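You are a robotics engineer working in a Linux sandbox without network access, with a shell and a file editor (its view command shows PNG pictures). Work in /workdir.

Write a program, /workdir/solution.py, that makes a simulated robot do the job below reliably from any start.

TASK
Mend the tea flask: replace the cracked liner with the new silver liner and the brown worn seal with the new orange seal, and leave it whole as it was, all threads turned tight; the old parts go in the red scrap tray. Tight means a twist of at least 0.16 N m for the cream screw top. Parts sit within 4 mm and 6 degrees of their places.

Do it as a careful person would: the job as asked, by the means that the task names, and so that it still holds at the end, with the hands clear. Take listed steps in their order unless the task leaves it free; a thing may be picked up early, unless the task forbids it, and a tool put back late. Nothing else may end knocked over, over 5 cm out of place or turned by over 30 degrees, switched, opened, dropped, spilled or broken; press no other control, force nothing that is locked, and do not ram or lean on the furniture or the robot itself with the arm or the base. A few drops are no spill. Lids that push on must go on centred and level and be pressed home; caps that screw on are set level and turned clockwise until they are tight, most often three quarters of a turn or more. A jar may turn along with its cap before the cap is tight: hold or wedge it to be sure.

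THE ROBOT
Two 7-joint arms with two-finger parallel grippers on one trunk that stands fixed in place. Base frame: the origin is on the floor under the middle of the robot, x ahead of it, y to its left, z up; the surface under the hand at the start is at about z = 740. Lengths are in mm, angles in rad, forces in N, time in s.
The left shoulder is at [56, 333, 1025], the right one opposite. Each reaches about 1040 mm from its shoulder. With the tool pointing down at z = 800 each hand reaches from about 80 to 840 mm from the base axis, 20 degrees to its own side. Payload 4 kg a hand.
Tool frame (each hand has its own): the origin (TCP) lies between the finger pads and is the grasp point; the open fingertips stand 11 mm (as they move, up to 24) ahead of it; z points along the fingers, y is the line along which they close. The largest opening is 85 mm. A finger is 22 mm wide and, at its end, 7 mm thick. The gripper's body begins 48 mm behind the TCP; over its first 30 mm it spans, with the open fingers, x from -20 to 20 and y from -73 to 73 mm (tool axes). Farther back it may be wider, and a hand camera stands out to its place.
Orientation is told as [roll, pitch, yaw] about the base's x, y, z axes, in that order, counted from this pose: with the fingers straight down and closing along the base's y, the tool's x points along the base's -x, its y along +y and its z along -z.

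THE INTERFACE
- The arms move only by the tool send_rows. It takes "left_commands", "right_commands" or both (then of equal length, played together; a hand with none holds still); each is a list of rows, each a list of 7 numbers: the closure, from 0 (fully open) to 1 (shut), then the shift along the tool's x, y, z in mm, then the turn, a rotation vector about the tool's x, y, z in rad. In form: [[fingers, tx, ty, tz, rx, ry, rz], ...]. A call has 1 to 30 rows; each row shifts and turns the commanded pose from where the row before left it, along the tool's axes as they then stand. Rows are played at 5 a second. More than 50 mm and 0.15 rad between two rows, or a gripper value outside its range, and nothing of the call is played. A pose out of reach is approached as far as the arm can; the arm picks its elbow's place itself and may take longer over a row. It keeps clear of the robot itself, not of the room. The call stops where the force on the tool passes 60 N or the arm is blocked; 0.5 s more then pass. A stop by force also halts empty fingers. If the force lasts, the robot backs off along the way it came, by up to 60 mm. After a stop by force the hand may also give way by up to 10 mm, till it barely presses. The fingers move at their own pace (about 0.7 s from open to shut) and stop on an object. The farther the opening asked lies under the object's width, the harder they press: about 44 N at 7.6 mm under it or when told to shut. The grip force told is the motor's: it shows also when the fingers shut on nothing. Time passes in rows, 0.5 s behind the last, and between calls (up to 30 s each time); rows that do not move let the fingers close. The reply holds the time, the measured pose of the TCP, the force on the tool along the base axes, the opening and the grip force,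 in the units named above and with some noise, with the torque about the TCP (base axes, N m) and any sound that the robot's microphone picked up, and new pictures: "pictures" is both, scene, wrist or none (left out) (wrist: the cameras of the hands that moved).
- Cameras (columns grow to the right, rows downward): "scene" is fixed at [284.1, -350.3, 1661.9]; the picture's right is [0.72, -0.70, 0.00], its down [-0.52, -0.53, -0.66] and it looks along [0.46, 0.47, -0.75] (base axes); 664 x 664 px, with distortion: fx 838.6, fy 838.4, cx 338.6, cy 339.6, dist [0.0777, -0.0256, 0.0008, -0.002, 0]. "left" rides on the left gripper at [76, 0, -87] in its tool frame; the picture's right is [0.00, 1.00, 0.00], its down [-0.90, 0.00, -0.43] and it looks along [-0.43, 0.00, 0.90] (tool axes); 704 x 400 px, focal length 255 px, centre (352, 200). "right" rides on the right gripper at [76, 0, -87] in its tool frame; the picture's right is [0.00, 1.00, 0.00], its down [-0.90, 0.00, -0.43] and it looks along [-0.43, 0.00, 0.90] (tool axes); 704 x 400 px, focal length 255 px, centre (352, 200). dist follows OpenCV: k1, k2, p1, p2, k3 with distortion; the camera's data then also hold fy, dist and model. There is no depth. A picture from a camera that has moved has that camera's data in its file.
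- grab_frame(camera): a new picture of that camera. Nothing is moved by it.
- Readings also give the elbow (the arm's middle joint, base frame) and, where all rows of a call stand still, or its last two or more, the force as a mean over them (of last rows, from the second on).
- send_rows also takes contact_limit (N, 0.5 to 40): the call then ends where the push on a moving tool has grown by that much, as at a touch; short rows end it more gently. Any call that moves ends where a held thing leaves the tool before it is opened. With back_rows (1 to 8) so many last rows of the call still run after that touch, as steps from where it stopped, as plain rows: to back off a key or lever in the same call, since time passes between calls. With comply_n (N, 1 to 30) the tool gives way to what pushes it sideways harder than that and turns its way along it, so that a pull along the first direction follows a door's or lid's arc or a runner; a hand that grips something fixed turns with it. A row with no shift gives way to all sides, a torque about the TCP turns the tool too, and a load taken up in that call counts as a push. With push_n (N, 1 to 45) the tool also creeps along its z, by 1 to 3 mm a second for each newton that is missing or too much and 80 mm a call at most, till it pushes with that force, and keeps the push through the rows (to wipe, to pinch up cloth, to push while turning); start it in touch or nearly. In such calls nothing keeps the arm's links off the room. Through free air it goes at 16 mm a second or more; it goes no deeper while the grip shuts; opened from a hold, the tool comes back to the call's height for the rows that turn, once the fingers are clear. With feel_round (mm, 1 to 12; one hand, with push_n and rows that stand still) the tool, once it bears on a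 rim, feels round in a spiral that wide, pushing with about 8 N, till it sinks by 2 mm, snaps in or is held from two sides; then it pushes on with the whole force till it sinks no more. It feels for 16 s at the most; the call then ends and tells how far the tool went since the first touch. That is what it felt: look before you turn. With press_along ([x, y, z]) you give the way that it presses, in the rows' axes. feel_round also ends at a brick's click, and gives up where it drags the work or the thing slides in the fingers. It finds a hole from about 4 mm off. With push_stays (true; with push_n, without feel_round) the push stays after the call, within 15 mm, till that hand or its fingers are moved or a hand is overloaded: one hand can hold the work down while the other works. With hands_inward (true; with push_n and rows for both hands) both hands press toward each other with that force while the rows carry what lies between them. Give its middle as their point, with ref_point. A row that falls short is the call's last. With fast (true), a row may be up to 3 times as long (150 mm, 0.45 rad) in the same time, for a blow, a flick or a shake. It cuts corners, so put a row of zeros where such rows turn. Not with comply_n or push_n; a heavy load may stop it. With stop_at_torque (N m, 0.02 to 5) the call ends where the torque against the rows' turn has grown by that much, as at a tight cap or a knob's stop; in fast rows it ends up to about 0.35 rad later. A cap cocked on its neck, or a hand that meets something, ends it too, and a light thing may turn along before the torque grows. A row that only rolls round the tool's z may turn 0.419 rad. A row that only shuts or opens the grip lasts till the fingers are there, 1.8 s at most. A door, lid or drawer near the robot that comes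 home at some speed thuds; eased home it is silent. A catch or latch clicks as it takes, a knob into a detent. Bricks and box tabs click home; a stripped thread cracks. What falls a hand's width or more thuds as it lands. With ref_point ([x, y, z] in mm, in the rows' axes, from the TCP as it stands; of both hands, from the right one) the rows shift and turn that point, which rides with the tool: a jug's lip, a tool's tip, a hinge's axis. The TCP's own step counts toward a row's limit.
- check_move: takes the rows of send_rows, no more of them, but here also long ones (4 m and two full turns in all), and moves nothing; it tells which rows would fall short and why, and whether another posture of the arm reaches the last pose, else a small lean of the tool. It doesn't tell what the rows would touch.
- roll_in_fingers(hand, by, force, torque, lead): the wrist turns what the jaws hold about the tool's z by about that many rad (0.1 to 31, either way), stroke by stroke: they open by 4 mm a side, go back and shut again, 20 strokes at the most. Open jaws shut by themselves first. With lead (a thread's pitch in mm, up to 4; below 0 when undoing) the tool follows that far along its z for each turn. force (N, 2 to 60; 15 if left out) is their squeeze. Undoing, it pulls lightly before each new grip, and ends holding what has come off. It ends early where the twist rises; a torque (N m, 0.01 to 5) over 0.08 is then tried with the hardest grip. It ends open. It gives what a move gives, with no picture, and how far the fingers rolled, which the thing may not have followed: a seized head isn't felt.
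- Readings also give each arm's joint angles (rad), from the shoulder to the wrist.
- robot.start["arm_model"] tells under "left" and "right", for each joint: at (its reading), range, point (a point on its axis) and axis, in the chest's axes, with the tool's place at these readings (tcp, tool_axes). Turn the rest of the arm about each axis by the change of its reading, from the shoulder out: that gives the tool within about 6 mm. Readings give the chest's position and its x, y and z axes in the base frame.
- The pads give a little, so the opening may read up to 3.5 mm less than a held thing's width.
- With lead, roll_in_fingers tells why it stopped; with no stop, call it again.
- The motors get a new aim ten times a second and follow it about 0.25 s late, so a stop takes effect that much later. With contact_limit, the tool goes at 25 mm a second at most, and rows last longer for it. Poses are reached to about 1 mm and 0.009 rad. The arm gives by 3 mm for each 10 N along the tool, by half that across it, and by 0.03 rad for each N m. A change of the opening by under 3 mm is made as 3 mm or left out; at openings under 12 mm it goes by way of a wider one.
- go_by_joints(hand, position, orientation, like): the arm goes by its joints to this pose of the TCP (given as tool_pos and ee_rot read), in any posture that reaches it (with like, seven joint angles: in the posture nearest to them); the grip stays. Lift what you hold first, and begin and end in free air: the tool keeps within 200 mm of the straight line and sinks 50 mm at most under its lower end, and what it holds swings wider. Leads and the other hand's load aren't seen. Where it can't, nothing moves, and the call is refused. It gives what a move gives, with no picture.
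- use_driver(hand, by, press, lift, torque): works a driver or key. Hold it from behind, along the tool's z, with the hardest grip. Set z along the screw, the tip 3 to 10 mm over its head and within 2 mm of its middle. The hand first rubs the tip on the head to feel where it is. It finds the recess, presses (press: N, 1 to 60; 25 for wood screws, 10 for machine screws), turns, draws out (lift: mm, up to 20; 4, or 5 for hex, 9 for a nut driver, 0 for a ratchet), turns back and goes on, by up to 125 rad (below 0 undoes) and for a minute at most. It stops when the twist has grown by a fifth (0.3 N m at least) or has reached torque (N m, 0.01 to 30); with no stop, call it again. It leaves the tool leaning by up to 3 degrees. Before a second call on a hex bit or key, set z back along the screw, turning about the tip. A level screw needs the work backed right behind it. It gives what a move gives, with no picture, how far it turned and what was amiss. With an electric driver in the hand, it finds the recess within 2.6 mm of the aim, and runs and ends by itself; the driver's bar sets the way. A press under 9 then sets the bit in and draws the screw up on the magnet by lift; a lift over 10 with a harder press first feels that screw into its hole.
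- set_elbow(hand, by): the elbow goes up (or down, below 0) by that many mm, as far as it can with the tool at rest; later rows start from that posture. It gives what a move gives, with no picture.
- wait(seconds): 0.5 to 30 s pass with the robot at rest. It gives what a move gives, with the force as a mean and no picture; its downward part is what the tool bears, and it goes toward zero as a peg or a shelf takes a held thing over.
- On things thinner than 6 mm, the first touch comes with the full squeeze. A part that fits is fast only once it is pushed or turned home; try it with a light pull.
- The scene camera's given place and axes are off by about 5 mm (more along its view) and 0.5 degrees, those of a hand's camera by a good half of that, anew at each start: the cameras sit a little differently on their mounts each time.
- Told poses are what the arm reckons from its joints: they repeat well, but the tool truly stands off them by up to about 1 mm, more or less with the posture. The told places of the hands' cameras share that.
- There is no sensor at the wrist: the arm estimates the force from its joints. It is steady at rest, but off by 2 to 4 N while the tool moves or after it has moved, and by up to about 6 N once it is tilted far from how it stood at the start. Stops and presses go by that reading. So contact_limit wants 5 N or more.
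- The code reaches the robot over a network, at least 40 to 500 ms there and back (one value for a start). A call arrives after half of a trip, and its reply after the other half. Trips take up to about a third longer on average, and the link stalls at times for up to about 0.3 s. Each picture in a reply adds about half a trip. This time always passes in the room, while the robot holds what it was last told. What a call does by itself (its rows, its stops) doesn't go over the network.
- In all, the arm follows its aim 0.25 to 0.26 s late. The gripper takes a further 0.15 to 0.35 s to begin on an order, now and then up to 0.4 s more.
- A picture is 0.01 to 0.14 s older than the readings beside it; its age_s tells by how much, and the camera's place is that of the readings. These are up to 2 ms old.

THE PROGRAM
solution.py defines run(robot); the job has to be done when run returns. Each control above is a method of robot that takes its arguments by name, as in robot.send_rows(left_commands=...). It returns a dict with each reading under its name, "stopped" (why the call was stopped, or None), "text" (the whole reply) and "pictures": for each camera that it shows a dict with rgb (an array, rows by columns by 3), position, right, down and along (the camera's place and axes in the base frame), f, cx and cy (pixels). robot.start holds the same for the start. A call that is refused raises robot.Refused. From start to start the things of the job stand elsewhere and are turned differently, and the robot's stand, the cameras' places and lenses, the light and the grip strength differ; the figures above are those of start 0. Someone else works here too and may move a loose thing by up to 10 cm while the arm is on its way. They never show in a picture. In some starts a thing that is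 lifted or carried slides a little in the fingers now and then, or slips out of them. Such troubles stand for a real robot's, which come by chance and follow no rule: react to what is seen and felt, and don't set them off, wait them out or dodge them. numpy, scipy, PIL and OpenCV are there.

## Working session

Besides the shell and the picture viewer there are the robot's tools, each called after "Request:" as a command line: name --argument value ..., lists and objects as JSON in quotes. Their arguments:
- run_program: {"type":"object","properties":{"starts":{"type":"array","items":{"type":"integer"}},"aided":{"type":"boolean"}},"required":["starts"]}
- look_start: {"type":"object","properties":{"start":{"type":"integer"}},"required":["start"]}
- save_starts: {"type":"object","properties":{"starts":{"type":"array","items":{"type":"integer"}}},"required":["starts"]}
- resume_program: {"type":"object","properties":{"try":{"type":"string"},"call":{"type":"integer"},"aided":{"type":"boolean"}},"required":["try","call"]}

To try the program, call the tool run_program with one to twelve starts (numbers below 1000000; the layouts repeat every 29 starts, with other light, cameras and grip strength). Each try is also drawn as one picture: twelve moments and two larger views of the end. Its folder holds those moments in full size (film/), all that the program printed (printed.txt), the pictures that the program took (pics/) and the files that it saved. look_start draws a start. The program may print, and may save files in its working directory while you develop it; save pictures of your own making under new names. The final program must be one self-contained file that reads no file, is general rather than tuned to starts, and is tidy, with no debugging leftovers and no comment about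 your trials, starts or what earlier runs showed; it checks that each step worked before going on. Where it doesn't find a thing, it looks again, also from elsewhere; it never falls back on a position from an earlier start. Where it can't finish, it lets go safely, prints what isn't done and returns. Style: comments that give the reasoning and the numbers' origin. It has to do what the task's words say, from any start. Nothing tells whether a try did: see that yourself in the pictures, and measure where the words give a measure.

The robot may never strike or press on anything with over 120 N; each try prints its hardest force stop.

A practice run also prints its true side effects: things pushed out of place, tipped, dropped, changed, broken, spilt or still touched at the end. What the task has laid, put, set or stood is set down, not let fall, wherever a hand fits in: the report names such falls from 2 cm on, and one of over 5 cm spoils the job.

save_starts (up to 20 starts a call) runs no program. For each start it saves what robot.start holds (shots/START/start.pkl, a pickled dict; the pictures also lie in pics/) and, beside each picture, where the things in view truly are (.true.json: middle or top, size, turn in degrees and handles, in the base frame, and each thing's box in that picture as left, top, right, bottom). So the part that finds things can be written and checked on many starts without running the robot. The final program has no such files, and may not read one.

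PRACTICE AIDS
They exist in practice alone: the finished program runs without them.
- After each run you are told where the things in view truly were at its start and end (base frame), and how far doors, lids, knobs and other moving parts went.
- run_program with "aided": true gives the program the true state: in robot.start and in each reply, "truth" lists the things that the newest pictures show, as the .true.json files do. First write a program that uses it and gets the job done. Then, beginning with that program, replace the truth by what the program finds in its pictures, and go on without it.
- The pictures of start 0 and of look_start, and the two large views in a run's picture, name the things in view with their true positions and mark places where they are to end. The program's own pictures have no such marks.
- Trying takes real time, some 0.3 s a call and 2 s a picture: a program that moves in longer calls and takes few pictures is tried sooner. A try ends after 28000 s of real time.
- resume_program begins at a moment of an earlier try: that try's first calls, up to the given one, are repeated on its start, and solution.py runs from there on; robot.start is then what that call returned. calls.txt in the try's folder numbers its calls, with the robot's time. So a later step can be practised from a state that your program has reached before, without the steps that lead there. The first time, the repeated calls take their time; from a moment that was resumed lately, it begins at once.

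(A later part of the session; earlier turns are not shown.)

```bash
cd /workdir; cat src/s3_hand.py src/s4_world.py
```

```text
# ---------------------------------------------------------------- arms

# From robot.start["arm_model"]: the shoulders, the links, and the limits of the wrist's joints.
SHOULDER = {"left": np.array([60.0, 330.0, 1025.0]), "right": np.array([60.0, -330.0, 1025.0])}
UPPER_ARM, FOREARM, WRIST_TO_TCP = 421.0, 314.0, 309.5
FOLDED, STRETCHED = 260.0, 722.0     # shoulder to wrist, some 15 mm inside the elbow's range
WRIST_BEND, WRIST_ROLL = 2.04, 3.05
REST = [0.0] * 6                     # a row that doesn't move


def posture(side, pose):
    """The elbow-up joint angles for a pose, and their strain: 0 where the arm takes the pose with
    ease, 1 at the border of what it can do."""
    axes = pose.axes
    wrist = pose.p - WRIST_TO_TCP * axes[..., 2] - SHOULDER[side]
    span = np.linalg.norm(wrist, axis=-1)
    d = np.clip(span, FOLDED, STRETCHED)
    swing = bearing(wrist)
    elbow = np.arccos((d * d - UPPER_ARM ** 2 - FOREARM ** 2) / (2 * UPPER_ARM * FOREARM))
    lift = np.arccos(wrist[..., 2] / span) - np.arcsin(FOREARM * np.sin(elbow) / d)
    forearm = tool_axes(swing, math.pi - lift - elbow) * (-1, -1, 1)
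    m = np.swapaxes(forearm, -1, -2) @ (axes * (-1, -1, 1))
    first, last = np.arctan2(m[..., 1, 2], m[..., 0, 2]), np.arctan2(m[..., 2, 1], -m[..., 2, 0])
    bend = np.arccos(np.clip(m[..., 2, 2], -1, 1))
    if side == "left":
        angles = [-swing, lift, 0 * swing, elbow, first, bend, last]
    else:
        # The right hand points across the table, which it does best with its wrist bent backward.
        angles = [swing, lift, 0 * swing, elbow, wrap(math.pi - first), -bend, wrap(math.pi - last)]
    # The rolls strain less than their limit says: the arm eases them by swinging its elbow.
    roll = np.maximum(np.abs(angles[4]), np.abs(angles[6]))
    strain = np.max([(span - STRETCHED) / 60 + 1, (FOLDED - span) / 60 + 1, (bend - WRIST_BEND) / 0.4 + 1.1,
                     (roll - WRIST_ROLL) / 1.2 + 0.8, 0 * span], axis=0)
    return np.stack(angles, axis=-1), strain


def gripper_balls(opening):
    """The hand, its camera and the wrist as balls: x, y, z in the tool frame, and radius."""
    half, tip = opening / 2, finger_length(opening)
    finger = np.array([(0, half + 3, tip - 11, 11), (0, half + 8, tip - 28, 13),
                       (0, half + 14, tip - 48, 20), (0, half / 2 + 31, -62, 21)])
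    body = [(0, 0, -70, 22), (0, 0, -105, 44), (0, 0, -155, 46), (0, 0, -210, 50), (0, 0, -265, 52),
            (0, 0, -320, 55), (80, 0, -98, 34), (58, 0, -180, 42)]
    return np.vstack([finger, finger * (1, -1, 1, 1), body])


class Hand:
    """One arm with its gripper and camera."""

    def __init__(self, robot, side):
        self.robot, self.side = robot, side
        self.reading = robot.start
        self.closure = 1 - min(self.opening / 85, 1)
        self.face = bearing(self.axes[:, 0])
        self.mount = np.zeros(6)

    @property
    def p(self):
        return np.array(self.reading[self.side + "_tool_pos"], float)

    @property
    def axes(self):
        return Rotation.from_euler("xyz", self.reading[self.side + "_ee_rot"]).as_matrix() @ DOWN

    @property
    def opening(self):
        return self.reading[self.side + "_gripper_width"]

    @property
    def pose(self):
        """The measured pose, its face counted on from the last one asked for."""
        axes = self.axes
        face = self.face + wrap(bearing(axes[:, 1]) + math.pi / 2 - self.face)
        return Pose(self.p, face, math.atan2(axes[2, 0], -axes[2, 2]))

    @property
    def balls(self):
        balls = gripper_balls(self.opening)
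        return np.c_[self.p + balls[:, :3] @ self.axes.T, balls[:, 3]]

    def outward(self, points):
        """The face that twists the wrist least at these points."""
        return bearing(points - SHOULDER[self.side])

    def strain(self, pose):
        return posture(self.side, pose)[1]

    def call(self, control, **arguments):
        """Use one of the robot's controls. Returns why it stopped early, if it did."""
        self.reading = getattr(self.robot, control)(**arguments)
        stopped = self.reading["stopped"]
        if stopped and "left the tool" in stopped:
            raise Slipped(stopped)
        return stopped

    def send(self, rows, **options):
        for i in range(0, len(rows), 30):
            batch = [[self.closure, *map(float, row)] for row in rows[i:i + 30]]
            stopped = self.call("send_rows", **{self.side + "_commands": batch}, **options)
            if stopped:
                return stopped
        return None

    def rows(self, path, step):
        """Rows from the measured pose through the poses of path, and one at rest to settle."""
        p, axes, rows = self.p, self.axes, []
        for pose in path:
            turn = Rotation.from_matrix(axes.T @ pose.axes).as_rotvec()
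            count = max(1, math.ceil(norm(pose.p - p) / step), math.ceil(norm(turn) / 0.14))
            for _ in range(count):
                rows.append([*(axes.T @ (pose.p - p) / count), *(turn / count)])
                axes = axes @ Rotation.from_rotvec(turn / count).as_matrix()
            p = pose.p
        self.face = path[-1].face
        return rows + [REST]

    def go(self, *path, step=38.0):
        stopped = self.send(self.rows(path, step))
        if stopped:
            raise Trouble(f"the {self.side} hand was stopped: {stopped}")
        if norm(self.p - path[-1].p) > 10:
            raise Trouble(f"the {self.side} hand fell short of its aim")

    def rise(self, by, step=20.0):
        self.go(self.pose.moved(by * UP), step=step)

    def feel(self, pose, limit=6.0):
        """Move toward pose till something is touched; True if so. The force reading wanders by
        up to 4 N, so a touch counts only when a second push gets no farther."""
        while self.send(self.rows([pose], 5.0), contact_limit=limit):
            touch = self.p
            if not self.send(self.rows([pose], 2.5), contact_limit=6.0):
                break
            if norm(self.p - touch) < 1.5:
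                return True
        return False

    def jaws(self, opening):
        closure = 1 - min(opening / 85, 1)
        if closure != self.closure or abs(opening - self.opening) > 3:
            self.closure = closure
            self.send([REST])

    def roll(self, by, **options):
        stopped = self.call("roll_in_fingers", hand=self.side, by=by, **options)
        # The last joint tells which way round the wrist is wound now.
        self.face = self.outward(self.p) - self.reading[self.side + "_joint angles"][6]
        return stopped

    def lift_elbow(self):
        """Turning the tool swings the elbow aside, till the wrist runs out of range."""
        if abs(self.reading[self.side + "_joint angles"][2]) > 0.6:
            self.call("set_elbow", hand=self.side, by=300)

    def unwind(self, pose, ready_for=None):
        """Go to pose by the joints, into the posture that suits it or the pose ready_for. Both
        ends must be in free air."""
        orientation = Rotation.from_matrix(pose.axes @ DOWN).as_euler("xyz")
        self.call("go_by_joints", hand=self.side, position=pose.p.tolist(), orientation=orientation.tolist(),
                  like=posture(self.side, ready_for or pose)[0].tolist())
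        self.face = pose.face

    def shoot(self):
        """A picture, with the pose and the opening that it was taken at."""
        return self.robot.grab_frame(camera=self.side)["pictures"][self.side], self.p, self.axes, self.opening

    def view(self, picture, p, axes, opening):
        return View(picture, self.mount).without(p + gripper_blocks(opening) @ axes.T)


# ---------------------------------------------------------------- ways over the table

CLEARANCE = 14.0                     # the arm cuts corners by up to 10 mm


def headroom(probes, discs, poses, margin):
    """For each pose, the least TCP height at which the probes (balls in the tool frame) stay
    margin clear of the discs (upright cylinders: x, y, radius, top)."""
    heights = []
    r = probes[:, 3:]
    for p, axes in zip(poses.p, poses.axes):
        q = probes[:, :3] @ axes.T
        near = discs[apart(discs, p) - discs[:, 2] < (np.hypot(q[:, 0], q[:, 1]) + r[:, 0]).max() + margin]
        gap = np.maximum(apart((p + q)[:, None], near) - near[:, 2] - margin, 0)
        need = near[:, 3] + margin + np.sqrt(np.maximum(r * r - gap * gap, 0)) - q[:, 2:]
        heights.append(need[gap <= r].max(initial=0.0))
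    return np.array(heights)


def effort(hand, poses, rise):
    """How awkward the poses are, and the way in to them from rise above with less tilt. Over 20
    they can't be taken."""
    way_in = replace(poses.moved(rise * UP), tilt=np.minimum(poses.tilt, 0.9))
    strain = np.maximum(hand.strain(poses), hand.strain(way_in))
    twist = np.abs(poses.face - hand.outward(poses.p))
    return 20 * (strain > 0.92) + 4 * np.maximum(strain - 0.4, 0) + (0.3 + poses.tilt ** 2) * twist + np.abs(poses.tilt)


def easiest(hand, poses, costs, probes, discs, rise=75.0):
    """The index of the pose that is easiest to take and leaves room around the hand."""
    costs = costs + effort(hand, poses, rise)
    shortlist = np.argsort(costs)[:300]
    short = poses[shortlist]
    tight, snug = (headroom(probes, discs, short, margin) - short.p[:, 2] for margin in (3, 22))
    costs = costs[shortlist] + np.clip(2 * tight, 0, 20) + 0.7 * (snug > 0)
    if costs.min() >= 20:
        raise NoWay(f"the {hand.side} hand has no way to get there")
    return shortlist[costs.argmin()]


def route(hand, goal, probes, discs, inland, cruise):
    """Poses that lead over and around the discs to goal, or to as low above it as is clear.

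    A load stays low and inland, so that it comes to no harm if it slips. An empty hand rises
    toward the height cruise, clear of whatever may have been moved."""
    start = hand.pose
    turn = max(abs(goal.face - start.face), abs(goal.tilt - start.tilt))

    def by_way_of(via):
        corners = np.array([start.p, via, goal.p])
        marks = np.r_[0, np.cumsum(apart(corners[1:], corners[:-1]) + 1e-3)]
        t = np.linspace(0, 1, 3 * math.ceil(max(marks[2] / 34, turn / 0.12)) + 1)
        done, to_go = t * marks[2], (1 - t) * marks[2]
        path = Pose(np.array([np.interp(done, marks, c) for c in corners.T]).T,
                    start.face + t * (goal.face - start.face), start.tilt + t * (goal.tilt - start.tilt))
        need = headroom(probes, discs, path, CLEARANCE)
        z = np.max([maximum_filter1d(need, 7, mode="nearest"), start.p[2] - 2.5 * done, goal.p[2] - 2.5 * to_go,
                    np.minimum(cruise, np.minimum(start.p[2] + 1.5 * done, goal.p[2] + 1.5 * to_go))], axis=0)
        path = path.at_height(z[:, None])[::3]
        cost = marks[2] + 1e4 * max(hand.strain(path).max() - 0.92, 0)
        if not cruise:
            cost += marks[2] * np.mean((z - TABLE)[::3] / 40 + np.maximum(130 - inland(path.p), 0) / 30)
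        return cost, [path[i] for i in range(len(path.p))] + [goal.at_height(max(goal.p[2], need[-1]))]

    middle = (start.p + goal.p) / 2
    vias = grid(middle, 240, 80).reshape(-1, 3) if apart(start.p, goal.p) > 40 else [middle]
    return min(map(by_way_of, vias), key=lambda way: way[0])[1]


# ---------------------------------------------------------------- the things on the table

# The limits lie about halfway between each colour's hue and its nearest neighbour's.
def is_orange(hue):
    return (hue[..., 0] > 0.3) & (hue[..., 1] > 0.25)


def is_red(hue):
    return (hue[..., 0] > 0.33) & (hue[..., 1] < 0.25)


def is_teal(hue):
    return hue[..., 0] < -0.2


def is_brown(hue):
    return (hue[..., 0] > 0.09) & ~is_orange(hue) & (hue[..., 1] > 0.03)


@dataclass(frozen=True)
class Grip:
    """A way to hold a part."""
    height: float                    # of the fingertips over its foot; lying, of the TCP along it
    width: float                     # what the jaws read when they hold it
    opening: float                   # of the jaws before and after
    aside: float = 0.0               # of the TCP from the part's axis, along the jaws
    squashes: bool = False           # the part loses its shape in this grip
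    tilts: tuple = (0.0, 0.1, 0.2, 0.3, 0.4, 0.5, 0.6, 0.7, 0.8, 0.9)

    def poses(self, part, faces, tilts):
        if not part.upright:
            # The camera faces the part's upper end, so that pitching the hand up stands it up.
            faces = faces + wrap(bearing(part.axis) - faces)
            return Pose(np.tile(part.foot + self.height * part.axis, (len(faces), 1)), faces, tilts)
        # A tilted finger, 22 mm wide, reaches lowest with its corner.
        height = self.height + finger_length(self.width) * np.cos(tilts) + 11 * np.sin(tilts)
        return Pose(part.foot + np.outer(height, part.axis) + self.aside * heading(faces - math.pi / 2), faces, tilts)


@dataclass(eq=False)
class Part:
    name: str
    shape: Shape
    grip: Grip
    lying_grip: Grip = None
    flask_grip: Grip = None          # needed instead to take it off the flask or to put it on
    seat: float = 0.0                # height of its foot in the whole flask
    proud: float = 0.0               # how far over that seat it stands till it is pressed or screwed
    colour: object = None            # a test that the hue of its upper end passes
    handle: float = None             # the bearing of its handle, if it has one
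    foot: np.ndarray = None          # None while it is in the hand or its place isn't known
    axis: np.ndarray = None

    @property
    def middle(self):
        return self.foot + self.axis * self.shape.height / 2

    @property
    def upright(self):
        # Standing half on the board's edge leans a part by 0.2 rad at the most.
        return self.axis[2] > math.cos(0.45)

    def stands_at(self, foot):
        return self.foot is not None and apart(foot, self.foot) < 6

    @property
    def solids(self):
        """The shapes that fill its room, each with its foot and axis."""
        solids = [(self.shape, self.foot, self.axis)]
        if self.handle is not None:
            solids.append((HANDLE_ROOM, self.foot + 71 * heading(self.handle), self.axis))
        return solids

    @property
    def discs(self):
        slices = [shape.slices(foot, axis) for shape, foot, axis in self.solids]
        return np.vstack([np.c_[c[:, :2], r, c[:, 2] + r * norm(self.axis[:2])] for c, r in slices])

    @property
    def blocks(self):
        """Convex blocks that hold it, to mask it out of a picture."""
        rings = [shape.rings(foot, axis, grow=4.0) for shape, foot, axis in self.solids]
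        return [block for r in rings for block in np.concatenate([r[:-1], r[1:]], axis=1)]


@dataclass(frozen=True)
class Rectangle:
    centre: np.ndarray
    yaw: float                       # of its first side
    size: tuple

    def at(self, u, v):
        return self.centre + u * heading(self.yaw) + v * heading(self.yaw + math.pi / 2)

    def sides(self):
        u, v = np.array(self.size) / 2
        corners = [self.at(-u, -v), self.at(u, -v), self.at(u, v), self.at(-u, v)]
        return list(zip(corners, corners[1:] + corners[:1]))

    def inset(self, points):
        """How far inside it the points lie; below 0 outside."""
        u, v = ((points - self.centre) @ heading(self.yaw + turn) for turn in (0, math.pi / 2))
        return np.minimum(self.size[0] / 2 - np.abs(u), self.size[1] / 2 - np.abs(v))


MAP_STEP = 5.0
MAP = grid(np.array([600.0, 150.0, 0.0]), 800, MAP_STEP)[60:-60]     # all that the arms can reach


def best_rectangle(evidence, size, yaws, rim=0.0):
    """Where on the map a rectangle holds the most evidence, less that in a rim around it."""
    cells = grid(np.zeros(3), math.hypot(*size) / 2 + 1.5 * rim + MAP_STEP, MAP_STEP)
    found = []
    for yaw in yaws:
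        inset = Rectangle(np.zeros(3), yaw, size).inset(cells)
        inside = np.clip(inset / MAP_STEP + 0.5, 0, 1)
        kernel = inside / inside.sum()
        if rim:
            around = (inset > -rim) - inside
            kernel -= around / around.sum()
        response = cv2.filter2D(evidence.astype(np.float32), -1, kernel, borderType=cv2.BORDER_CONSTANT)
        found.append((response.max(), Rectangle(MAP.reshape(-1, 3)[response.argmax()], yaw, size)))
    return max(found, key=lambda item: item[0])


def find_board(views):
    """The board is bluer than the table around it. Its first side points away from the robot."""
    hues, seen = zip(*(view.hue_at(MAP + BOARD * UP) for view in views))
    blue = -np.sum(hues, axis=-1)
    seen = np.array(seen) & (np.abs(blue) < 0.25)        # strong colours are things on top
    contrast, board = best_rectangle((blue * seen).sum(0) / np.maximum(seen.sum(0), 1), (280, 800),
                                     np.radians(np.arange(-30, 30.1, 0.5)), rim=30)
    return board if contrast > 0.04 else None


def find_tray(views, known=None):
    """The tray stands where both its floor and its rim are seen red, whatever the viewpoint."""
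    red, seen = np.zeros((2, *MAP.shape[:2]), bool)
    for view in views:
        (low, low_seen), (high, high_seen) = (view.hue_at(MAP + z * UP) for z in (BOARD, BOARD + TRAY_RIM))
        red |= is_red(low) & is_red(high) & low_seen & high_seen
        seen |= low_seen & high_seen
    evidence = 2.0 * red - seen
    share, tray = best_rectangle(evidence, (210, 140), np.radians(np.arange(0, 180, 2)))
    if share < 0.3 or known and share < evidence[known.inset(MAP) > 0].mean() + 0.1:
        return known
    return tray


def table_edge(views, start, way):
    """How far from start the table reaches along way: up to the first long straight edge."""
    steps = np.arange(30.0, 500.0, 2.0)
    line = segment(*(start + side * 140 * np.cross(UP, way) for side in (-1, 1)), 4.0)
    scores = score(*np.sum([view.agreement(*line, np.outer(steps, way)) for view in views], axis=0))
    return steps[np.argmax(scores > max(0.3, 0.6 * scores.max()))] if scores.max() > 0.3 else steps[-1]


class Bench:
    """What is known of the table and of the things on it."""

    def __init__(self, views, board, tray):
        self.board, self.tray = board, tray
        front = board.at(-140, 0) + TABLE * UP
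        self.near = front[0] - table_edge(views, front, heading(math.pi))
        corner = np.array([self.near + 150, board.at(0, 400)[1], TABLE])
        self.left = corner[1] + table_edge(views, corner, heading(math.pi / 2))
        self.things = []             # the flask and the parts that are loose on the table

    def on_ground(self, points):
        """The points, brought to the height of the table, the board or the tray's floor."""
        z = np.where(self.board.inset(points) > 0, BOARD, TABLE)
        under_tray = BOARD if self.board.inset(self.tray.centre) > 0 else TABLE
        z = np.where(self.tray.inset(points) > 0, under_tray + TRAY_FLOOR, z)
        return points * (1, 1, 0) + z[..., None] * UP

    def inland(self, points):
        """Distance from the table's edges and from the leaflet behind the board."""
        behind = (points - self.board.at(140, 0)) @ heading(self.board.yaw)
        return np.minimum(np.minimum(points[..., 0] - self.near, self.left - points[..., 1]), -behind)

    def flat(self, points):
        """The radius of the level ground around each point."""
        return np.min([self.inland(points), np.abs(self.board.inset(points)), np.abs(self.tray.inset(points))], axis=0)

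    def others(self, part):
        return [thing for thing in self.things if thing is not part and thing.foot is not None]

    def discs(self, without=None):
        """The obstacles as upright cylinders: x, y, radius and the height of the top."""
        discs = [thing.discs for thing in self.others(without)]
        for a, b in self.tray.sides():
            discs.append([(*p[:2], 4, BOARD + TRAY_RIM) for p in np.linspace(a, b, 11)[1:]])
        # The leaflet, 265 mm high, leans back from the left part of the board's far edge and rises
        # 2 mm for each one. Very wide cylinders make the steps of that slope.
        discs.append([(*self.board.at(140 + depth + 4000, 280)[:2], 4000, TABLE + 2 * depth + 25)
                      for depth in range(0, 121, 12)])
        return np.vstack(discs)

    def unexplained(self, view, part):
        """The view with all the known things masked out but the part."""
        blocks = [block for thing in self.others(part) for block in thing.blocks]
        for rectangle, top in ((self.board, BOARD), (self.tray, BOARD + TRAY_RIM)):
            for a, b in rectangle.sides():
                posts = np.linspace(a, b, 9)[:, None] + np.outer((TABLE, top), UP)
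                blocks += list(np.concatenate([posts[:-1], posts[1:]], axis=1))
        return view.without(blocks)

    def places(self, part, centre, reach, step):
        """Points of the ground around centre that the part's middle could be over."""
        points = grid(centre, reach, step).reshape(-1, 3)
        free = (self.inland(points) > 0) & (apart(points, SHOULDER["left"]) < 950)
        for thing in self.others(part):
            free &= apart(points, thing.middle) > 0.7 * (thing.shape.radius + part.shape.radius)
        return self.on_ground(points[free])

    def sight(self, part, views, centre, reach, axes, ruled_out=()):
        """The best match for the part on the ground around centre, with about one of the axes:
        its score, foot and axis."""
        shape = part.shape
        views = [self.unexplained(view, part) for view in views]
        distance = min(view.eye[2] for view in views) - TABLE - shape.height / 2
        guesses = []
        for axis in axes:
            step = distance / (90 if abs(axis[2]) > 0.9 else 50)         # 3 and 5 pixels
            places = self.places(part, centre, reach, step)
            for place in ruled_out:
                places = places[apart(places, place) > 25]
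            if len(places):
                feet = places + shape.rest(axis) * UP - axis * shape.height / 2
                wide = [view.blurred(0.3 * step * view.f / distance) for view in views]
                scores = scan(wide, shape, feet, axis) * painted(part, views, feet, axis)
                guesses.append((scores.max(), feet[scores.argmax()], axis))
        found = [(0.0, None, None)]
        for _, foot, axis in sorted(guesses, key=lambda guess: -guess[0])[:4]:
            level = self.flat(foot) > shape.radius and abs(axis[2]) > 0.9
            foot, axis = settle(views, shape, foot, axis, (4, 4, 0.3 if level else 3), 0.003 if level else 0.08)
            found.append((rate(views, shape, foot, axis) * painted(part, views, foot[None], axis)[0], foot, axis))
        return max(found, key=lambda item: item[0])


def painted(part, views, feet, axis):
    """1 for the feet at which the part's upper end shows its colour, less where it doesn't."""
    if part.colour is None:
        return np.ones(len(feet))
    rings = part.shape.rings(np.zeros(3), axis, grow=-5.0)
    ring = rings[-1] if axis[2] > -0.5 else rings[0]
    right, seen = np.zeros((2, len(feet)))
    for view in views:
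        hue, shown = view.hue_at(feet[:, None] + ring)
        right += (part.colour(hue) & shown).sum(1)
        seen += shown.sum(1)
    return np.clip(0.3 + 1.4 * right / np.maximum(seen, 1), 0, 1)
```

```bash
cd /workdir; cat src/s5_skills.py
```

```text
# ---------------------------------------------------------------- taking and putting

FACES = np.linspace(-1.8, 1.8, 13)   # tried to either side of the outward one
CRUISE = 990.0                       # the fingertips then pass over the whole flask
LYING = list(heading(np.radians(np.arange(0.0, 360, 12))))
# With this tilt the camera looks straight down; three such pictures show the whole table.
SURVEY = [Pose(np.array([x, y, 1110.0]), 0.0, 0.45) for x, y in ((540, 560), (560, 280), (520, -20))]
SECOND_SURVEY = [Pose(np.array([x, y, 1060.0]), face, 0.3)
                 for x, y, face in ((470, -20, -1.4), (560, 200, 0.6), (520, 420, -0.9), (430, 600, 1.2))]


@dataclass(frozen=True)
class Goal:
    """Places for a part's foot, what speaks against each, and where its handle is to point."""
    places: np.ndarray
    costs: np.ndarray = 0.0
    handle: float = None
    on_flask: bool = False


@dataclass(frozen=True)
class Hold:
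    """A part in the hand: its foot, axis and outline in the tool frame."""
    part: Part
    grip: Grip
    foot: np.ndarray
    axis: np.ndarray
    probes: np.ndarray
    handle: float                    # the handle's bearing less the hand's face

    @classmethod
    def of(cls, part, grip, p, axes):
        rings = np.vstack([np.vstack([*shape.rings(foot, axis)[::2], foot]) for shape, foot, axis in part.solids])
        handle = None if part.handle is None else part.handle - bearing(axes[:, 1]) - math.pi / 2
        return cls(part, grip, (part.foot - p) @ axes, part.axis @ axes,
                   np.c_[(rings - p) @ axes, np.zeros(len(rings))], handle)

    def standing(self, places, faces):
        """The poses that stand the part upright on the places."""
        tilts = np.full_like(faces, math.atan2(self.axis[0], -self.axis[2]))
        return Pose(places - tool_axes(faces, tilts) @ self.foot, faces, tilts)

    def options(self, hand, goal):
        """All the poses that stand the part on one of the goal's places, with the places' indices."""
        index, offsets = every(np.arange(len(goal.places)), FACES if goal.handle is None else [0.0])
        faces = hand.outward(goal.places[index]) + offsets
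        if goal.handle is not None:
            faces += wrap(goal.handle - self.handle - faces)
        return self.standing(goal.places[index], faces), index


def sure(part):
    """The score from which a match is the part. A mirror shows only half of its edges."""
    return 0.3 if part.shape.mirror else 0.4


class Handling:
    """The left hand's ways to find, take and put the parts."""

    def __init__(self, robot, flask, stack):
        self.hand, self.helper = Hand(robot, "left"), Hand(robot, "right")
        self.bench = None
        self.flask, self.stack = flask, stack
        self.held = None
        self.ruled_out = []          # places where a match from afar proved false
        self.restack()

    def restack(self, *loose):
        """Give the flask the shape of all that is on it."""
        self.flask.shape = BODY
        for part in self.stack:
            self.flask.shape = self.flask.shape.plus(part.shape, part.seat)
        for part in loose:
            self.flask.shape = self.flask.shape.plus(part.shape, part.foot[2] - self.flask.foot[2])

    # -- getting about

    def obstacles(self, without=None):
        balls = self.helper.balls
        return np.vstack([self.bench.discs(without), np.c_[balls[:, :2], balls[:, 3], balls[:, 2] + balls[:, 3]]])

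    def probes(self, opening=None):
        balls = gripper_balls(opening or self.hand.opening)
        return np.vstack([balls, self.held.probes]) if self.held else balls

    def travel(self, goal, hand=None):
        """Bring a hand to goal, or as low above it as is clear."""
        if hand is self.helper:
            probes, discs = gripper_balls(hand.opening), self.bench.discs()
        else:
            hand, probes, discs = self.hand, self.probes(), self.obstacles()
        # The ground counts as high enough that a seal is cleared wherever it has been moved to.
        discs = np.vstack([discs, (0, 0, 1e4, BOARD + 6)])
        hand.lift_elbow()
        hand.go(*route(hand, goal, probes, discs, self.bench.inland, 0.0 if self.held else CRUISE))
        if self.held and self.hand.opening < self.held.grip.width / 2:
            raise Slipped("the jaws have shut")

    # -- seeing

    def look(self):
        cube = np.array(every(*[(-0.8, 0.8)] * 3)).T
        return self.hand.view(*self.hand.shoot()).without([ball[:3] + ball[3] * cube for ball in self.helper.balls])

    def sight_on_flask(self, part, view):
        """The best match for the part in or over its seat: its score, foot and axis."""
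        # The body hides a liner up to its shoulder, and keeps it upright.
        shape = replace(part.shape, above=112.0) if part.shape.mirror else part.shape
        feet = self.flask.foot + part.seat * UP + np.array(every(*[np.arange(-8, 9, 2)] * 2, np.arange(0, 43, 2))).T
        scores = scan([view.blurred(0.8)], shape, feet, UP) * painted(part, [view], feet, UP)
        foot, axis = settle([view], shape, feet[scores.argmax()], UP, (2, 2, 2), 0.003 if shape.mirror else 0.05)
        return rate([view], shape, foot, axis) * painted(part, [view], foot[None], axis)[0], foot, axis

    def accept(self, part, sighting, views, share=1.0):
        """Note the part's pose if the sighting is good enough. Less will do where it is expected."""
        quality, foot, axis = sighting
        note(f"   {part.name} {quality:.2f} at {foot} {axis}")
        if quality < (0.65 if foot is not None and part.stands_at(foot) else share) * sure(part):
            return False
        if part is self.flask and self.flask_held:
            part.handle = bearing(self.helper.p - foot)
        elif part is self.flask:
            part.handle = find_handle(views, part.shape, foot, part.handle if part.stands_at(foot) else None)
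        part.foot, part.axis = foot, axis
        return True

    @property
    def flask_held(self):
        return self.helper.opening < 30

    def on_flask(self, part):
        return part in self.stack or part is not self.flask and apart(part.middle, self.flask.foot) < 25

    def confirm(self, part, view):
        """Measure the part from close by. Someone may have moved it by up to 100 mm."""
        if not self.on_flask(part):
            axes = [UP] if part.upright else [heading(bearing(part.axis) + a) for a in (-0.2, 0, 0.2)]
            reach = 15 if part is self.flask and self.flask_held else 130
            return self.accept(part, self.bench.sight(part, [view], part.middle, reach, axes), [view])
        loose = [] if part in self.stack else [part]
        self.bench.things = [thing for thing in self.bench.things if thing not in loose]
        self.restack(*loose)
        found = self.confirm(self.flask, view)
        self.restack()
        self.bench.things += loose
        return found and self.accept(part, self.sight_on_flask(part, view), [view])

    def pick_out(self, part, views, centre, reach):
        """Find the part in pictures from afar, whichever way it lies."""
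        best = self.bench.sight(part, views, centre, reach, [UP], self.ruled_out)
        if best[0] < sure(part) and part.lying_grip:
            lying = self.bench.sight(part, views, centre, reach, LYING, self.ruled_out)
            best = max(best, lying, key=lambda sighting: sighting[0])
        return self.accept(part, best, views, share=0.9)

    def search(self, part, near):
        """Find a part that is not where it was: first near there, then all over the table."""
        part.foot = None
        self.hand.jaws(85)
        face = self.hand.outward(near)
        over = SHOULDER["left"] + np.clip(apart(near, SHOULDER["left"]), 350, 620) * heading(face)
        self.travel(Pose(over, face, 0.2).at_height(CRUISE + 20))
        view = self.look()
        if part is not self.flask and apart(near, self.flask.foot) < 70:
            if self.accept(part, self.sight_on_flask(part, view), [view]):
                return
        if self.pick_out(part, [view], near, 220):
            return
        for survey in (SURVEY, SECOND_SURVEY):
            views = []
            for pose in survey:
                self.travel(pose)
                views.append(self.look())
            if self.pick_out(part, views, self.bench.board.centre, 650):
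                return
        raise Trouble(f"the {part.name} is nowhere to be seen")

    # -- taking

    def best_grasp(self, part, grip, goal):
        """The grasp that is easiest to take and that lets the part be stood at the goal."""
        offsets, tilts = every(FACES if part.upright else [0.0], grip.tilts)
        grasps = grip.poses(part, self.hand.outward(part.middle) + offsets, tilts)
        costs = np.zeros(len(tilts))
        if goal:
            for i in range(len(tilts)):
                poses, _ = Hold.of(part, grip, grasps.p[i], grasps[i].axes).options(self.hand, goal)
                costs[i] = effort(self.hand, poses, 60).min()
        below = self.flask if self.on_flask(part) else part
        self.bench.things.remove(below)
        discs = self.obstacles(part)
        self.bench.things.append(below)
        return grasps[easiest(self.hand, grasps, costs, self.probes(grip.opening), discs)]

    def plan(self, part, goal):
        """The grip, the grasp and the goal of the part's next trip. If it lies on its side, or no
        one grasp serves both ends, it is first stood on a free spot."""
        if part.upright:
            wanted = goal()
            grip = (wanted.on_flask or self.on_flask(part)) and part.flask_grip or part.grip
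            with suppress(NoWay):
                return grip, self.best_grasp(part, grip, wanted), goal
        grip = (self.on_flask(part) and part.flask_grip or part.grip) if part.upright else part.lying_grip
        goal = self.parking(part)
        return grip, self.best_grasp(part, grip, goal()), goal

    def reach(self, part, plan):
        """Bring the open jaws around the part as plan() says. Returns its grip and its goal."""
        for _ in range(6):
            if part in self.stack:
                part.foot, part.axis = self.flask.foot + part.seat * UP, UP
            grip, grasp, goal = plan()
            self.hand.jaws(grip.opening)
            # From 35 mm over the part the camera sees all of it between the fingers.
            hover = part.discs[:, 3].max() + 35 + finger_length(grip.opening)
            self.travel(grasp.at_height(hover))
            expected = part.middle
            if not self.confirm(part, self.look()):
                self.ruled_out.append(expected)
                self.search(self.flask if part in self.stack else part, expected)
            elif norm(part.middle - expected) < 15:
                grasp = grip.poses(part, np.array([grasp.face]), np.array([grasp.tilt]))[0]
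                self.hand.go(grasp.at_height(hover - 20))
                if not self.hand.feel(grasp) or self.hand.p[2] < grasp.p[2] + 3:
                    self.ruled_out.clear()
                    return grip, goal
                self.hand.go(grasp.at_height(hover))
        raise Trouble(f"the hand can't get around the {part.name}")

    def grasp(self, part, grip):
        """Shut the jaws, and count the part as held if they read its width."""
        self.hand.jaws(0)
        note(f"   width {self.hand.opening}")
        if abs(self.hand.opening - grip.width) > 5:
            self.hand.jaws(grip.opening)
            return False
        # The jaws have pushed the part to their middle and set it square to them.
        sideways = self.hand.axes[:, 1]
        part.axis = part.axis - (part.axis @ sideways) * sideways
        part.axis = part.axis / norm(part.axis)
        part.foot = part.foot - ((part.foot - self.hand.p) @ sideways + grip.aside) * sideways
        self.held = Hold.of(part, grip, self.hand.p, self.hand.axes)
        part.foot = None
        if part in self.stack:
            self.stack.remove(part)
            self.restack()
            self.bench.things.append(part)
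        return True

    def take(self, part, goal):
        """Get the part into the hand. Returns the goal that this grasp is good for."""
        for _ in range(3):
            grip, next_goal = self.reach(part, lambda: self.plan(part, goal))
            if self.grasp(part, grip):
                return next_goal
        raise Trouble(f"the jaws don't close on the {part.name}")

    # -- putting

    def measure_hold(self, view):
        """See how the part sits in the fingers now: it may have slid along them or swung."""
        held, p, axes = self.held, self.hand.p, self.hand.axes
        shape = held.part.shape
        if held.grip.squashes:
            return

        def pose_of(x):
            turn = axes @ Rotation.from_rotvec([x[4], x[3], 0]).as_matrix()
            return p + axes @ x[:3] + turn @ held.foot, turn @ held.axis

        dx, dz = every(np.arange(-12.0, 13, 1.5), np.arange(-6.0, 19, 1.5))
        shifts, guesses = np.c_[dx, 0 * dx, dz], []
        for swing in np.arange(-0.36, 0.37, 0.03):
            edges = shape.edges(*pose_of(np.array([0, 0, 0, swing, 0])), view.eye)
            # Among equal matches, the one nearest to the way that it was taken counts.
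            scores = score(*view.agreement(*edges, shifts @ axes.T)) - 0.003 * np.hypot(dx, dz) - 0.15 * abs(swing)
            guesses.append((scores.max(), [*shifts[scores.argmax()], swing, 0]))
        x = fit([view], shape.edges, pose_of, max(guesses)[1], (2, 0.5, 2, 0.03, 0.02 if held.grip.aside else 0.003))
        foot, axis = pose_of(x)
        quality = rate([view], shape, foot, axis)
        note(f"   in hand {quality:.2f} {x[:3]} {np.degrees(x[3:])}")
        if quality > 0.7 * sure(held.part):
            self.held = replace(held, foot=(foot - p) @ axes, axis=axis @ axes)

    def carry(self, goal):
        """Bring the held part upright over the best of the goal's places. Returns that place and
        the pose that stands the part on it."""
        poses, index = self.held.options(self.hand, goal)
        costs = (goal.costs + np.zeros(len(goal.places)))[index]
        best = easiest(self.hand, poses, costs, self.probes(self.held.grip.opening),
                       self.obstacles(self.flask if goal.on_flask else None))
        place = goal.places[index[best]]
        self.travel(poses[best])
        self.measure_hold(self.look())
        return place, self.held.standing(place, np.array([poses.face[best]]))[0]

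    def release(self, place):
        """Open the jaws and lift them clear of the part, which stands on place."""
        part, grip = self.held.part, self.held.grip
        part.foot, part.axis = place, UP
        if part.handle is not None:
            part.handle = wrap(self.hand.pose.face + self.held.handle)
        self.held = None
        self.hand.jaws(grip.opening)
        above = self.hand.pose.at_height(place[2] + part.shape.height + 35 + finger_length(grip.opening))
        self.hand.go(above, replace(above, tilt=min(above.tilt, 0.7)), step=20)

    def put(self, goal):
        """Set the held part down till the hand feels it land."""
        part = self.held.part
        for _ in range(3):
            try:
                place, pose = self.carry(wanted := goal())
            except NoWay:
                place, pose = self.carry(wanted := self.parking(part)())
            above = pose.at_height(max(self.hand.p[2], pose.p[2] + 10))
            self.hand.go(above, step=10)
            landed = self.hand.feel(pose.moved(-16 * UP))
            note(f"   landed {landed} {self.hand.p - pose.p}")
            highest = pose.p[2] + (part.proud + 4 if wanted.on_flask else 12)
            if wanted.on_flask and self.hand.p[2] > highest:
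                # It has caught on a rim: let the hand feel round for the way in.
                self.hand.send([REST] * 3, push_n=8, feel_round=4)
                note(f"   felt round {self.hand.p - pose.p} {self.hand.reading['stopped']}")
            if landed and self.hand.p[2] < highest:
                return self.release(place)
            self.hand.go(above, step=10)
        raise Trouble(f"the {part.name} doesn't come to rest")

    def move(self, part, goal):
        """Take the part and put it down at the goal, or on the way there. False if it slipped: it
        has then been found again, for another go."""
        try:
            if not self.held:
                goal = self.take(part, goal)
            self.hand.rise(20, step=7)
            self.put(goal)
            return True
        except Slipped:
            print(f"the {part.name} has slipped out of the fingers")
            self.held = None
            self.search(part, self.hand.p)
            return False
```

```bash
cd /workdir; cat src/s6_job.py; cat dev/rec.py; cat dev/ed.py
```

```text
# ---------------------------------------------------------------- the job

def note(text):
    print(text)


def liner(name):
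    return Part(name, LINER, Grip(131.6, 42, 68), Grip(92, 75.6, 85, tilts=(0.0, -0.25, -0.5)), seat=6.0)


# A squeeze across a rubber ring makes it oval, so that it would bind on the liner's neck. There it
# is held by its wall instead.
ACROSS_SEAL = Grip(1.5, 26, 66, squashes=True)
BY_WALL = Grip(7.0, 13.6, 24, aside=18.3, tilts=(0.0,))
# The screw top is turned about the tool's own axis.
TO_TURN = Grip(51.5, 66, 85, tilts=(0.0,))
HELPER_TILT = 1.22                   # 20 degrees from level keeps its wrist off the table
HELPER_WAITS = Pose(np.array([420.0, -330.0, 1080.0]), math.pi / 2, HELPER_TILT)


def holding(foot, handle):
    """The right hand's pose at the handle's upright bar, between its two bends."""
    return Pose(foot + 87 * heading(handle) + 66 * UP, handle + math.pi, HELPER_TILT + 0 * handle)


class Job(Handling):
    def __init__(self, robot):
        self.old_liner, self.new_liner = liner("cracked liner"), liner("new liner")
        self.old_seal = Part("worn seal", SEAL, ACROSS_SEAL, flask_grip=BY_WALL, seat=156.0, colour=is_brown)
        self.new_seal = Part("new seal", SEAL, ACROSS_SEAL, flask_grip=BY_WALL, seat=156.0, proud=3.0, colour=is_orange)
        self.collar = Part("collar", COLLAR, Grip(17.8, 55, 80), seat=125.0)
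        self.top = Part("screw top", TOP, Grip(51.5, 66, 85), seat=112.0, proud=8.0)
        self.cup = Part("cup", CUP, Grip(17.5, 58, 85), seat=175.0, colour=is_teal)
        # The flask is carried by the neck of its screw top.
        flask = Part("flask", BODY, Grip(163.5, 66, 85, tilts=(0.0, 0.1, 0.2, 0.3, 0.4, 0.5)))
        super().__init__(robot, flask, [self.old_liner, self.collar, self.old_seal, self.top, self.cup])
        self.home = self.workplace = self.mouth = None
        self.reserved = np.zeros((0, 4))

    # -- places

    def survey(self):
        """Clear the right hand out of the way, calibrate the left camera and map the table."""
        start = self.hand.robot.start["pictures"]["left"], self.hand.p, self.hand.axes, self.hand.opening
        self.helper.go(Pose(np.array([380.0, -360.0, 1130.0]), self.helper.face))
        self.helper.unwind(HELPER_WAITS, ready_for=holding(np.array([420.0, 80.0, TABLE]), -math.pi / 2))
        self.hand.jaws(85)
        self.hand.unwind(SURVEY[0])
        shots = [start]
        for survey in (SURVEY, SECOND_SURVEY):
            for pose in survey:
                self.hand.go(pose, step=48)
                shots.append(self.hand.shoot())
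            self.hand.mount = np.median([find_mount(*shot[:3]) for shot in shots], axis=0)
            views = [self.hand.view(*shot) for shot in shots]
            board, tray = find_board(views), find_tray(views)
            if board and tray:
                break
        else:
            raise Trouble("the board and the scrap tray are not both to be seen")
        self.bench = Bench(views, board, tray)
        for part in (self.flask, self.new_seal, self.new_liner):
            self.bench.things.append(part)
            self.pick_out(part, views, board.centre, 650)
        for part in self.bench.things:
            if part.foot is None:
                self.search(part, board.centre)

    def choose_workplace(self):
        """A level spot where the left hand can lift a liner straight out of the flask and the
        right one reaches the handle, away from the table's edge."""
        spots = self.bench.places(self.flask, self.bench.board.at(-200, 0), 400, 15)
        spots = spots[(self.bench.flat(spots) > 60) & (self.room(spots, None) > 110)]
        index, handles = every(np.arange(len(spots)), (-1.57, -1.4, -1.25))
        spots = spots[index]
        poses = holding(spots, handles)
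        upright = Pose(spots, self.hand.outward(spots), 0 * handles)
        arm = poses.p[:, None] - np.array([[0], [150], [300]]) * poses.axes[:, None, :, 2]
        costs = (effort(self.hand, upright.moved(170 * UP), 170) + 6 * self.helper.strain(poses)
                 + np.abs(apart(spots, SHOULDER["left"]) - 460) / 80 + np.abs(spots[:, 1] - 80) / 150
                 + np.maximum(200 - self.bench.inland(spots), 0) / 50 + 2 * (handles + 1.57)
                 + np.maximum(self.bench.tray.inset(arm).max(1) + 110, 0) / 30)
        best = easiest(self.helper, poses, costs - effort(self.helper, poses, 0), gripper_balls(50), self.bench.discs(), 0)
        self.workplace = Goal(spots[best][None], handle=handles[best])
        balls = gripper_balls(50)
        self.reserved = np.vstack([(*spots[best][:2], 60, 0), self.flask.discs,
                                   np.c_[(poses.p[best] + balls[:, :3] @ poses[best].axes.T)[:, :2], balls[:, 3], 0 * balls[:, 3]]])
        note(f"   workplace {spots[best]} {handles[best]}")

    def room(self, points, part):
        """The distance from each point to the nearest thing or reserved place."""
        discs = np.vstack([self.reserved] + [thing.discs for thing in self.bench.others(part)])
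        nearest = (apart(points[:, None], discs) - discs[:, 2]).min(1)
        return np.minimum(nearest, -self.bench.tray.inset(points))

    def parking(self, part):
        """The goal of standing the part on a free and level spot, best beside the workplace."""
        def goal():
            spots = self.bench.places(part, self.bench.board.at(-100, 100), 400, 25)
            room = self.room(spots, part) - part.shape.radius
            fit_ones = (self.bench.flat(spots) > part.shape.radius + 10) & (room > 30)
            costs = (apart(spots, self.workplace.places[0] + (30, 200, 0)) / 200 + np.maximum(75 - room, 0) / 20
                     + np.maximum(160 - self.bench.inland(spots), 0) / 40)
            return Goal(spots[fit_ones], costs[fit_ones])
        return goal

    def in_tray(self, part):
        """The goal of standing the part in the scrap tray. The liner is the harder one to reach
        far with, so the seal leaves it the nearest corner."""
        def goal():
            tray = self.bench.tray
            spots = self.bench.on_ground(np.array([tray.at(u, v) for u, v in zip(*every(range(-54, 55, 9), (-18, 0, 18)))]))
            costs = apart(spots, SHOULDER["left"])
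            if part is self.old_seal:
                other, gap = spots[costs.argmin()], 85
            else:
                other, gap = self.old_seal.middle, 72
            return Goal(spots, (costs - costs.min()) / 100 + np.maximum(gap - apart(spots, other), 0) / 3)
        return goal

    def in_flask(self, part):
        """The goal of seating the part. The collar and the seal go round the liner's neck, which
        may stand up to 3 mm off the flask's axis."""
        def goal():
            centre = self.mouth if part in (self.collar, self.new_seal) else self.flask.foot
            return Goal(np.array([[*centre[:2], self.flask.foot[2] + part.seat]]), on_flask=True)
        return goal

    # -- steps

    def bring(self, part, goal, done):
        """Move the part till a look shows that it stands as it should."""
        for _ in range(7):
            if self.move(part, goal):
                self.view = self.look()
                if not self.confirm(part, self.view):
                    self.search(part, part.middle)
            if done():
                return
        raise Trouble(f"the {part.name} didn't stay where it was put")

    def park(self, part):
        self.bring(part, self.parking(part), lambda: part.upright and not self.on_flask(part))

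    def scrap(self, part):
        self.bring(part, self.in_tray(part), lambda: self.bench.tray.inset(part.middle) > 0)

    def seated(self, part, proud=0.0):
        """Whether the part was seen in its seat, with a millimetre and a degree to spare."""
        off = part.middle - self.flask.foot - (part.seat + part.shape.height / 2) * UP
        note(f"   off {off} lean {math.degrees(math.acos(part.axis[2])):.1f}")
        return norm(off[:2]) < 3.5 and -3 < off[2] < proud + 3 and part.axis[2] > math.cos(math.radians(5))

    def seat(self, part):
        self.bring(part, self.in_flask(part), lambda: self.seated(part, part.proud))
        self.bench.things.remove(part)
        self.stack.append(part)
        self.restack()
        if part in (self.new_liner, self.collar):
            rim = replace(LINER, above=150.0)
            self.mouth = settle([self.view], rim, self.new_liner.foot, UP, (2, 2, 0.3), 0.001)[0]
            note(f"   mouth {self.mouth - self.flask.foot}")

    def carry_flask(self, goal):
        def there():
            return apart(self.flask.foot, goal.places[0]) < 12 and abs(wrap(self.flask.handle - goal.handle)) < 0.15
        self.bring(self.flask, lambda: goal, there)

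    def hold_handle(self):
        pose = holding(self.flask.foot, self.flask.handle)
        self.helper.jaws(50)
        self.travel(pose.moved(-75 * pose.axes[:, 2]), self.helper)
        if self.helper.feel(pose):
            raise Trouble("the right hand met something on its way to the handle")
        self.helper.jaws(0)
        if abs(self.helper.opening - 2 * HANDLE_RADIUS) > 4:
            raise Trouble("the right hand missed the handle")

    def let_handle_go(self):
        self.helper.jaws(50)
        pose = self.helper.pose
        self.helper.go(pose.moved(-75 * pose.axes[:, 2]), step=15)
        self.travel(HELPER_WAITS, self.helper)

    def reach_to_turn(self):
        self.reach(self.top, lambda: (TO_TURN, self.best_grasp(self.top, TO_TURN, None), None))

    def unscrew(self):
        self.reach_to_turn()
        start = self.hand.p
        # The thread has two turns with a pitch of 4 mm.
        stopped = self.hand.roll(-19.0, force=30, lead=-4)
        note(f"   {stopped} | {self.hand.p - start} {self.hand.opening}")
        self.top.foot = self.top.foot + (self.hand.p - start) * UP
        self.grasp(self.top, TO_TURN)

    def screw_tight(self):
        self.reach_to_turn()
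        start = self.hand.p
        stopped = self.hand.roll(16.0, force=30, torque=0.3, lead=4)
        note(f"   {stopped} {self.hand.p - start} {self.hand.opening}")
        self.hand.jaws(0)
        face = self.hand.pose.face
        stopped = self.hand.send([[0, 0, 0, 0, 0, 0.02]] * 30, stop_at_torque=0.5)
        note(f"   {stopped} {self.hand.pose.face - face} {self.hand.reading['left_ft_torque']}")
        self.hand.jaws(85)
        self.hand.rise(75)
        self.confirm(self.top, self.look())
        self.seated(self.top)

    def press_seal(self):
        self.hand.jaws(34)
        pose = Pose(self.new_seal.foot + (SEAL.height + finger_length(34)) * UP, self.hand.pose.face)
        self.hand.go(pose.moved(8 * UP))
        self.hand.feel(pose.moved(-10 * UP), limit=15)
        note(f"   pressed {self.hand.p - pose.p}")
        self.hand.rise(40)

    def run(self):
        self.survey()
        self.choose_workplace()
        if not self.new_liner.upright:
            self.park(self.new_liner)
        self.park(self.cup)
        self.home = Goal(self.flask.foot[None], handle=self.flask.handle)
        self.carry_flask(self.workplace)
        self.hold_handle()
        self.unscrew()
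        self.park(self.top)
        self.scrap(self.old_seal)
        self.park(self.collar)
        self.scrap(self.old_liner)
        self.seat(self.new_liner)
        self.seat(self.collar)
        self.seat(self.new_seal)
        self.press_seal()
        self.seat(self.top)
        self.screw_tight()
        self.let_handle_go()
        self.carry_flask(self.home)
        self.seat(self.cup)
        print("done")


def run(robot):
    np.set_printoptions(precision=1, suppress=True)
    Job(robot).run()
# ---- development only: record every call and reply
import pickle as _pk, traceback as _tb
def _pack(rep):
    r=dict(rep)
    if r.get('pictures'):
        r['pictures']={k:dict(v,rgb=cv2.imencode('.png',v['rgb'])[1]) for k,v in r['pictures'].items()}
    return r
_notes=open('notes.txt','w')
def note(text):
    _notes.write('[%d %.0fs]%s\n'%(len(REC.log)-1,REC.time,text)); _notes.flush()
_print=print
def print(*a):
    _print('[%d]'%(len(REC.log)-1),*a); note(' >>> '+' '.join(map(str,a)))
class _Rec:
    def __init__(s,robot):
        s._r=robot; s.start=robot.start; s.Refused=robot.Refused; s.log=[('start',{},_pack(robot.start))]; s.truth={}; s.time=0; s._note(robot.start)
    def _note(s,rep):
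        s.time=rep.get('time',s.time)
        for t in rep.get('truth') or []: s.truth[t['name']]=t
    def __getattr__(s,name):
        f=getattr(s._r,name)
        def call(**kw):
            try: rep=f(**kw)
            except s.Refused as e:
                s.log.append((name,kw,e)); print('   REFUSED',name,e); raise
            s.log.append((name,kw,_pack(rep))); s._note(rep)
            for ln in rep['text'].split('\n'):
                if name!='set_elbow' and ('heard' in ln or 'out of reach' in ln or 'left the tool' in ln or 'passe' in ln or 'blocked' in ln): note('   !! '+ln[:150])
            return rep
        return call
_run=run
def run(robot):
    global REC
    REC=_Rec(robot)
    try: _run(REC)
    except Exception as e: print("CRASH",repr(e)," < ".join("%s:%d"%(f.name,f.lineno) for f in _tb.extract_tb(e.__traceback__)[::-1]))
    finally: _pk.dump(REC.log,open('log.pkl','wb'))
def sub(f,a,b):
    f='/workdir/src/'+[x for x in __import__('os').listdir('/workdir/src') if x.startswith(f)][0]
    s=open(f).read(); assert s.count(a)==1,(f,a[:60],s.count(a)); open(f,'w').write(s.replace(a,b))
def cut(f,a,z,b):
    "replace from the start of a up to (not including) z"
    f='/workdir/src/'+[x for x in __import__('os').listdir('/workdir/src') if x.startswith(f)][0]
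    s=open(f).read(); assert s.count(a)==1,(f,a[:60],s.count(a)); i=s.index(a); j=s.index(z,i+1) if z else len(s)
    open(f,'w').write(s[:i]+b+s[j:])
```

```bash
cd /workdir; ls runs | tail -12; cat dev/tr.py; d=$(ls -d runs/032*5); tail -32 $d/notes.txt; ls $d
```

```text
029_start2
029_start3
030_start0
030_start3
030_start4
031_start26
032_start11
032_start14
032_start5
032_start7
032_start8
032_start9
import sys; sys.path.insert(0,'/workdir/dev')
from lg import *
log=pickle.load(open(glob.glob('/workdir/runs/%s'%sys.argv[1])[0]+'/log.pkl','rb'))
a=int(sys.argv[2]) if len(sys.argv)>2 else 0; b=int(sys.argv[3]) if len(sys.argv)>3 else len(log)
np.set_printoptions(precision=1,suppress=True)
for i,(n,kw,r) in list(enumerate(log))[a:b+1]:
    if not isinstance(r,dict): print(i,n,'REFUSED',r); continue
    side='right' if 'right_commands' in kw or kw.get('hand')=='right' else 'left'
    k={k:(len(v) if 'commands' in k else v) for k,v in kw.items() if k not in('like','position','orientation','hand')}
    k=' '.join('%s=%s'%(a.replace('_commands',''),b) for a,b in k.items())
    if side+'_tool_pos' not in r: print(i,n); continue
    A=rot(r[side+'_ee_rot']); face=np.arctan2(A[1,1],A[0,1])+np.pi/2; tilt=np.arctan2(A[2,0],-A[2,2])
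    print(i,'%.0fs'%r['time'],n.replace('send_rows','rows'),k,np.array(r[side+'_tool_pos']),'f%.2f t%.2f'%(wrap(face),tilt),'w',r[side+'_gripper_width'],'F',np.array(r[side+'_contact_force']),'q',' '.join('%.2f'%x for x in r[side+'_joint angles']) if '-q' in sys.argv or 1 else '',(r.get('stopped') or '')[:40])
[144 370s]   landed True [ 0.7 -0.6  2.7]
[147 373s]   flask 0.68 at [446.   71.6 739.4] [ 0. -0.  1.]
[147 373s]   new seal 0.86 at [446.6  70.4 895.6] [-0. -0.  1.]
[147 373s]   off [ 0.4 -1.2  0.2] lean 1.4
[151 378s]   pressed [ 1.4 -0.8 -0.2]
[155 386s]   screw top 0.55 at [471.4 447.2 739.9] [-0. -0.  1.]
[158 392s]   width 65.7
[161 398s]   in hand 0.49 [-0.5 -0.4  0.3] [0.2 0.1]
[164 405s]   landed True [-0.2  0.6  8.2]
[167 408s]   flask 0.41 at [444.9  71.1 740.3] [-0.  0.  1.]
[167 408s]   screw top 0.52 at [446.2  71.4 859.2] [-0.  0.  1.]
[167 408s]   off [1.1 0.4 6.8] lean 0.3
[169 410s]   flask 0.42 at [444.6  71.5 740.3] [-0.  0.  1.]
[169 410s]   screw top 0.54 at [445.9  71.7 859.5] [-0.  0.  1.]
[172 475s]   the twist at the wrist rose to the torque asked for [ 0.6  0.  -4.8] 80.9
[174 478s]   stopped in row 3 (left hand): the torque grew by the amount asked; the commanded pose is now the measured one -0.019013999778287882 [-0.19, -0.06, 0.14]
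[177 481s]   flask 0.36 at [449.8  70.3 740. ] [0. 0. 1.]
[177 481s]   screw top 0.38 at [450.   70.8 852.1] [0. 0. 1.]
[177 481s]   off [0.2 0.7 0.1] lean 0.2
[183 496s]   flask 0.56 at [450.4  71.7 739.8] [-0. -0.  1.]
[186 503s]   width 66.0
[189 508s]   in hand 0.48 [-0.6  0.2  0.5] [0.2 0.2]
[192 514s]   landed True [-0.1 -0.2 -0.4]
[195 517s]   flask 0.55 at [673.5 278.6 748.8] [-0. -0.  1.]
[197 521s]   cup 0.77 at [472.9 271.7 739.6] [-0.  0.  1.]
[200 527s]   width 57.1
[203 532s]   in hand 0.74 [-0.6  0.1  1.1] [0.5 0.1]
[206 538s]   landed True [ 0.4 -0.5 -1.4]
[209 541s]   flask 0.58 at [673.2 278.3 748.4] [ 0. -0.  1.]
[209 541s]   cup 0.70 at [673.7 277.7 921.3] [-0.  0.  1.]
[209 541s]   off [ 0.5 -0.3 -2.1] lean 0.8
[209 541s] >>> done
calls.txt
film
film.png
log.pkl
notes.txt
pics
printed.txt
solution.py
```

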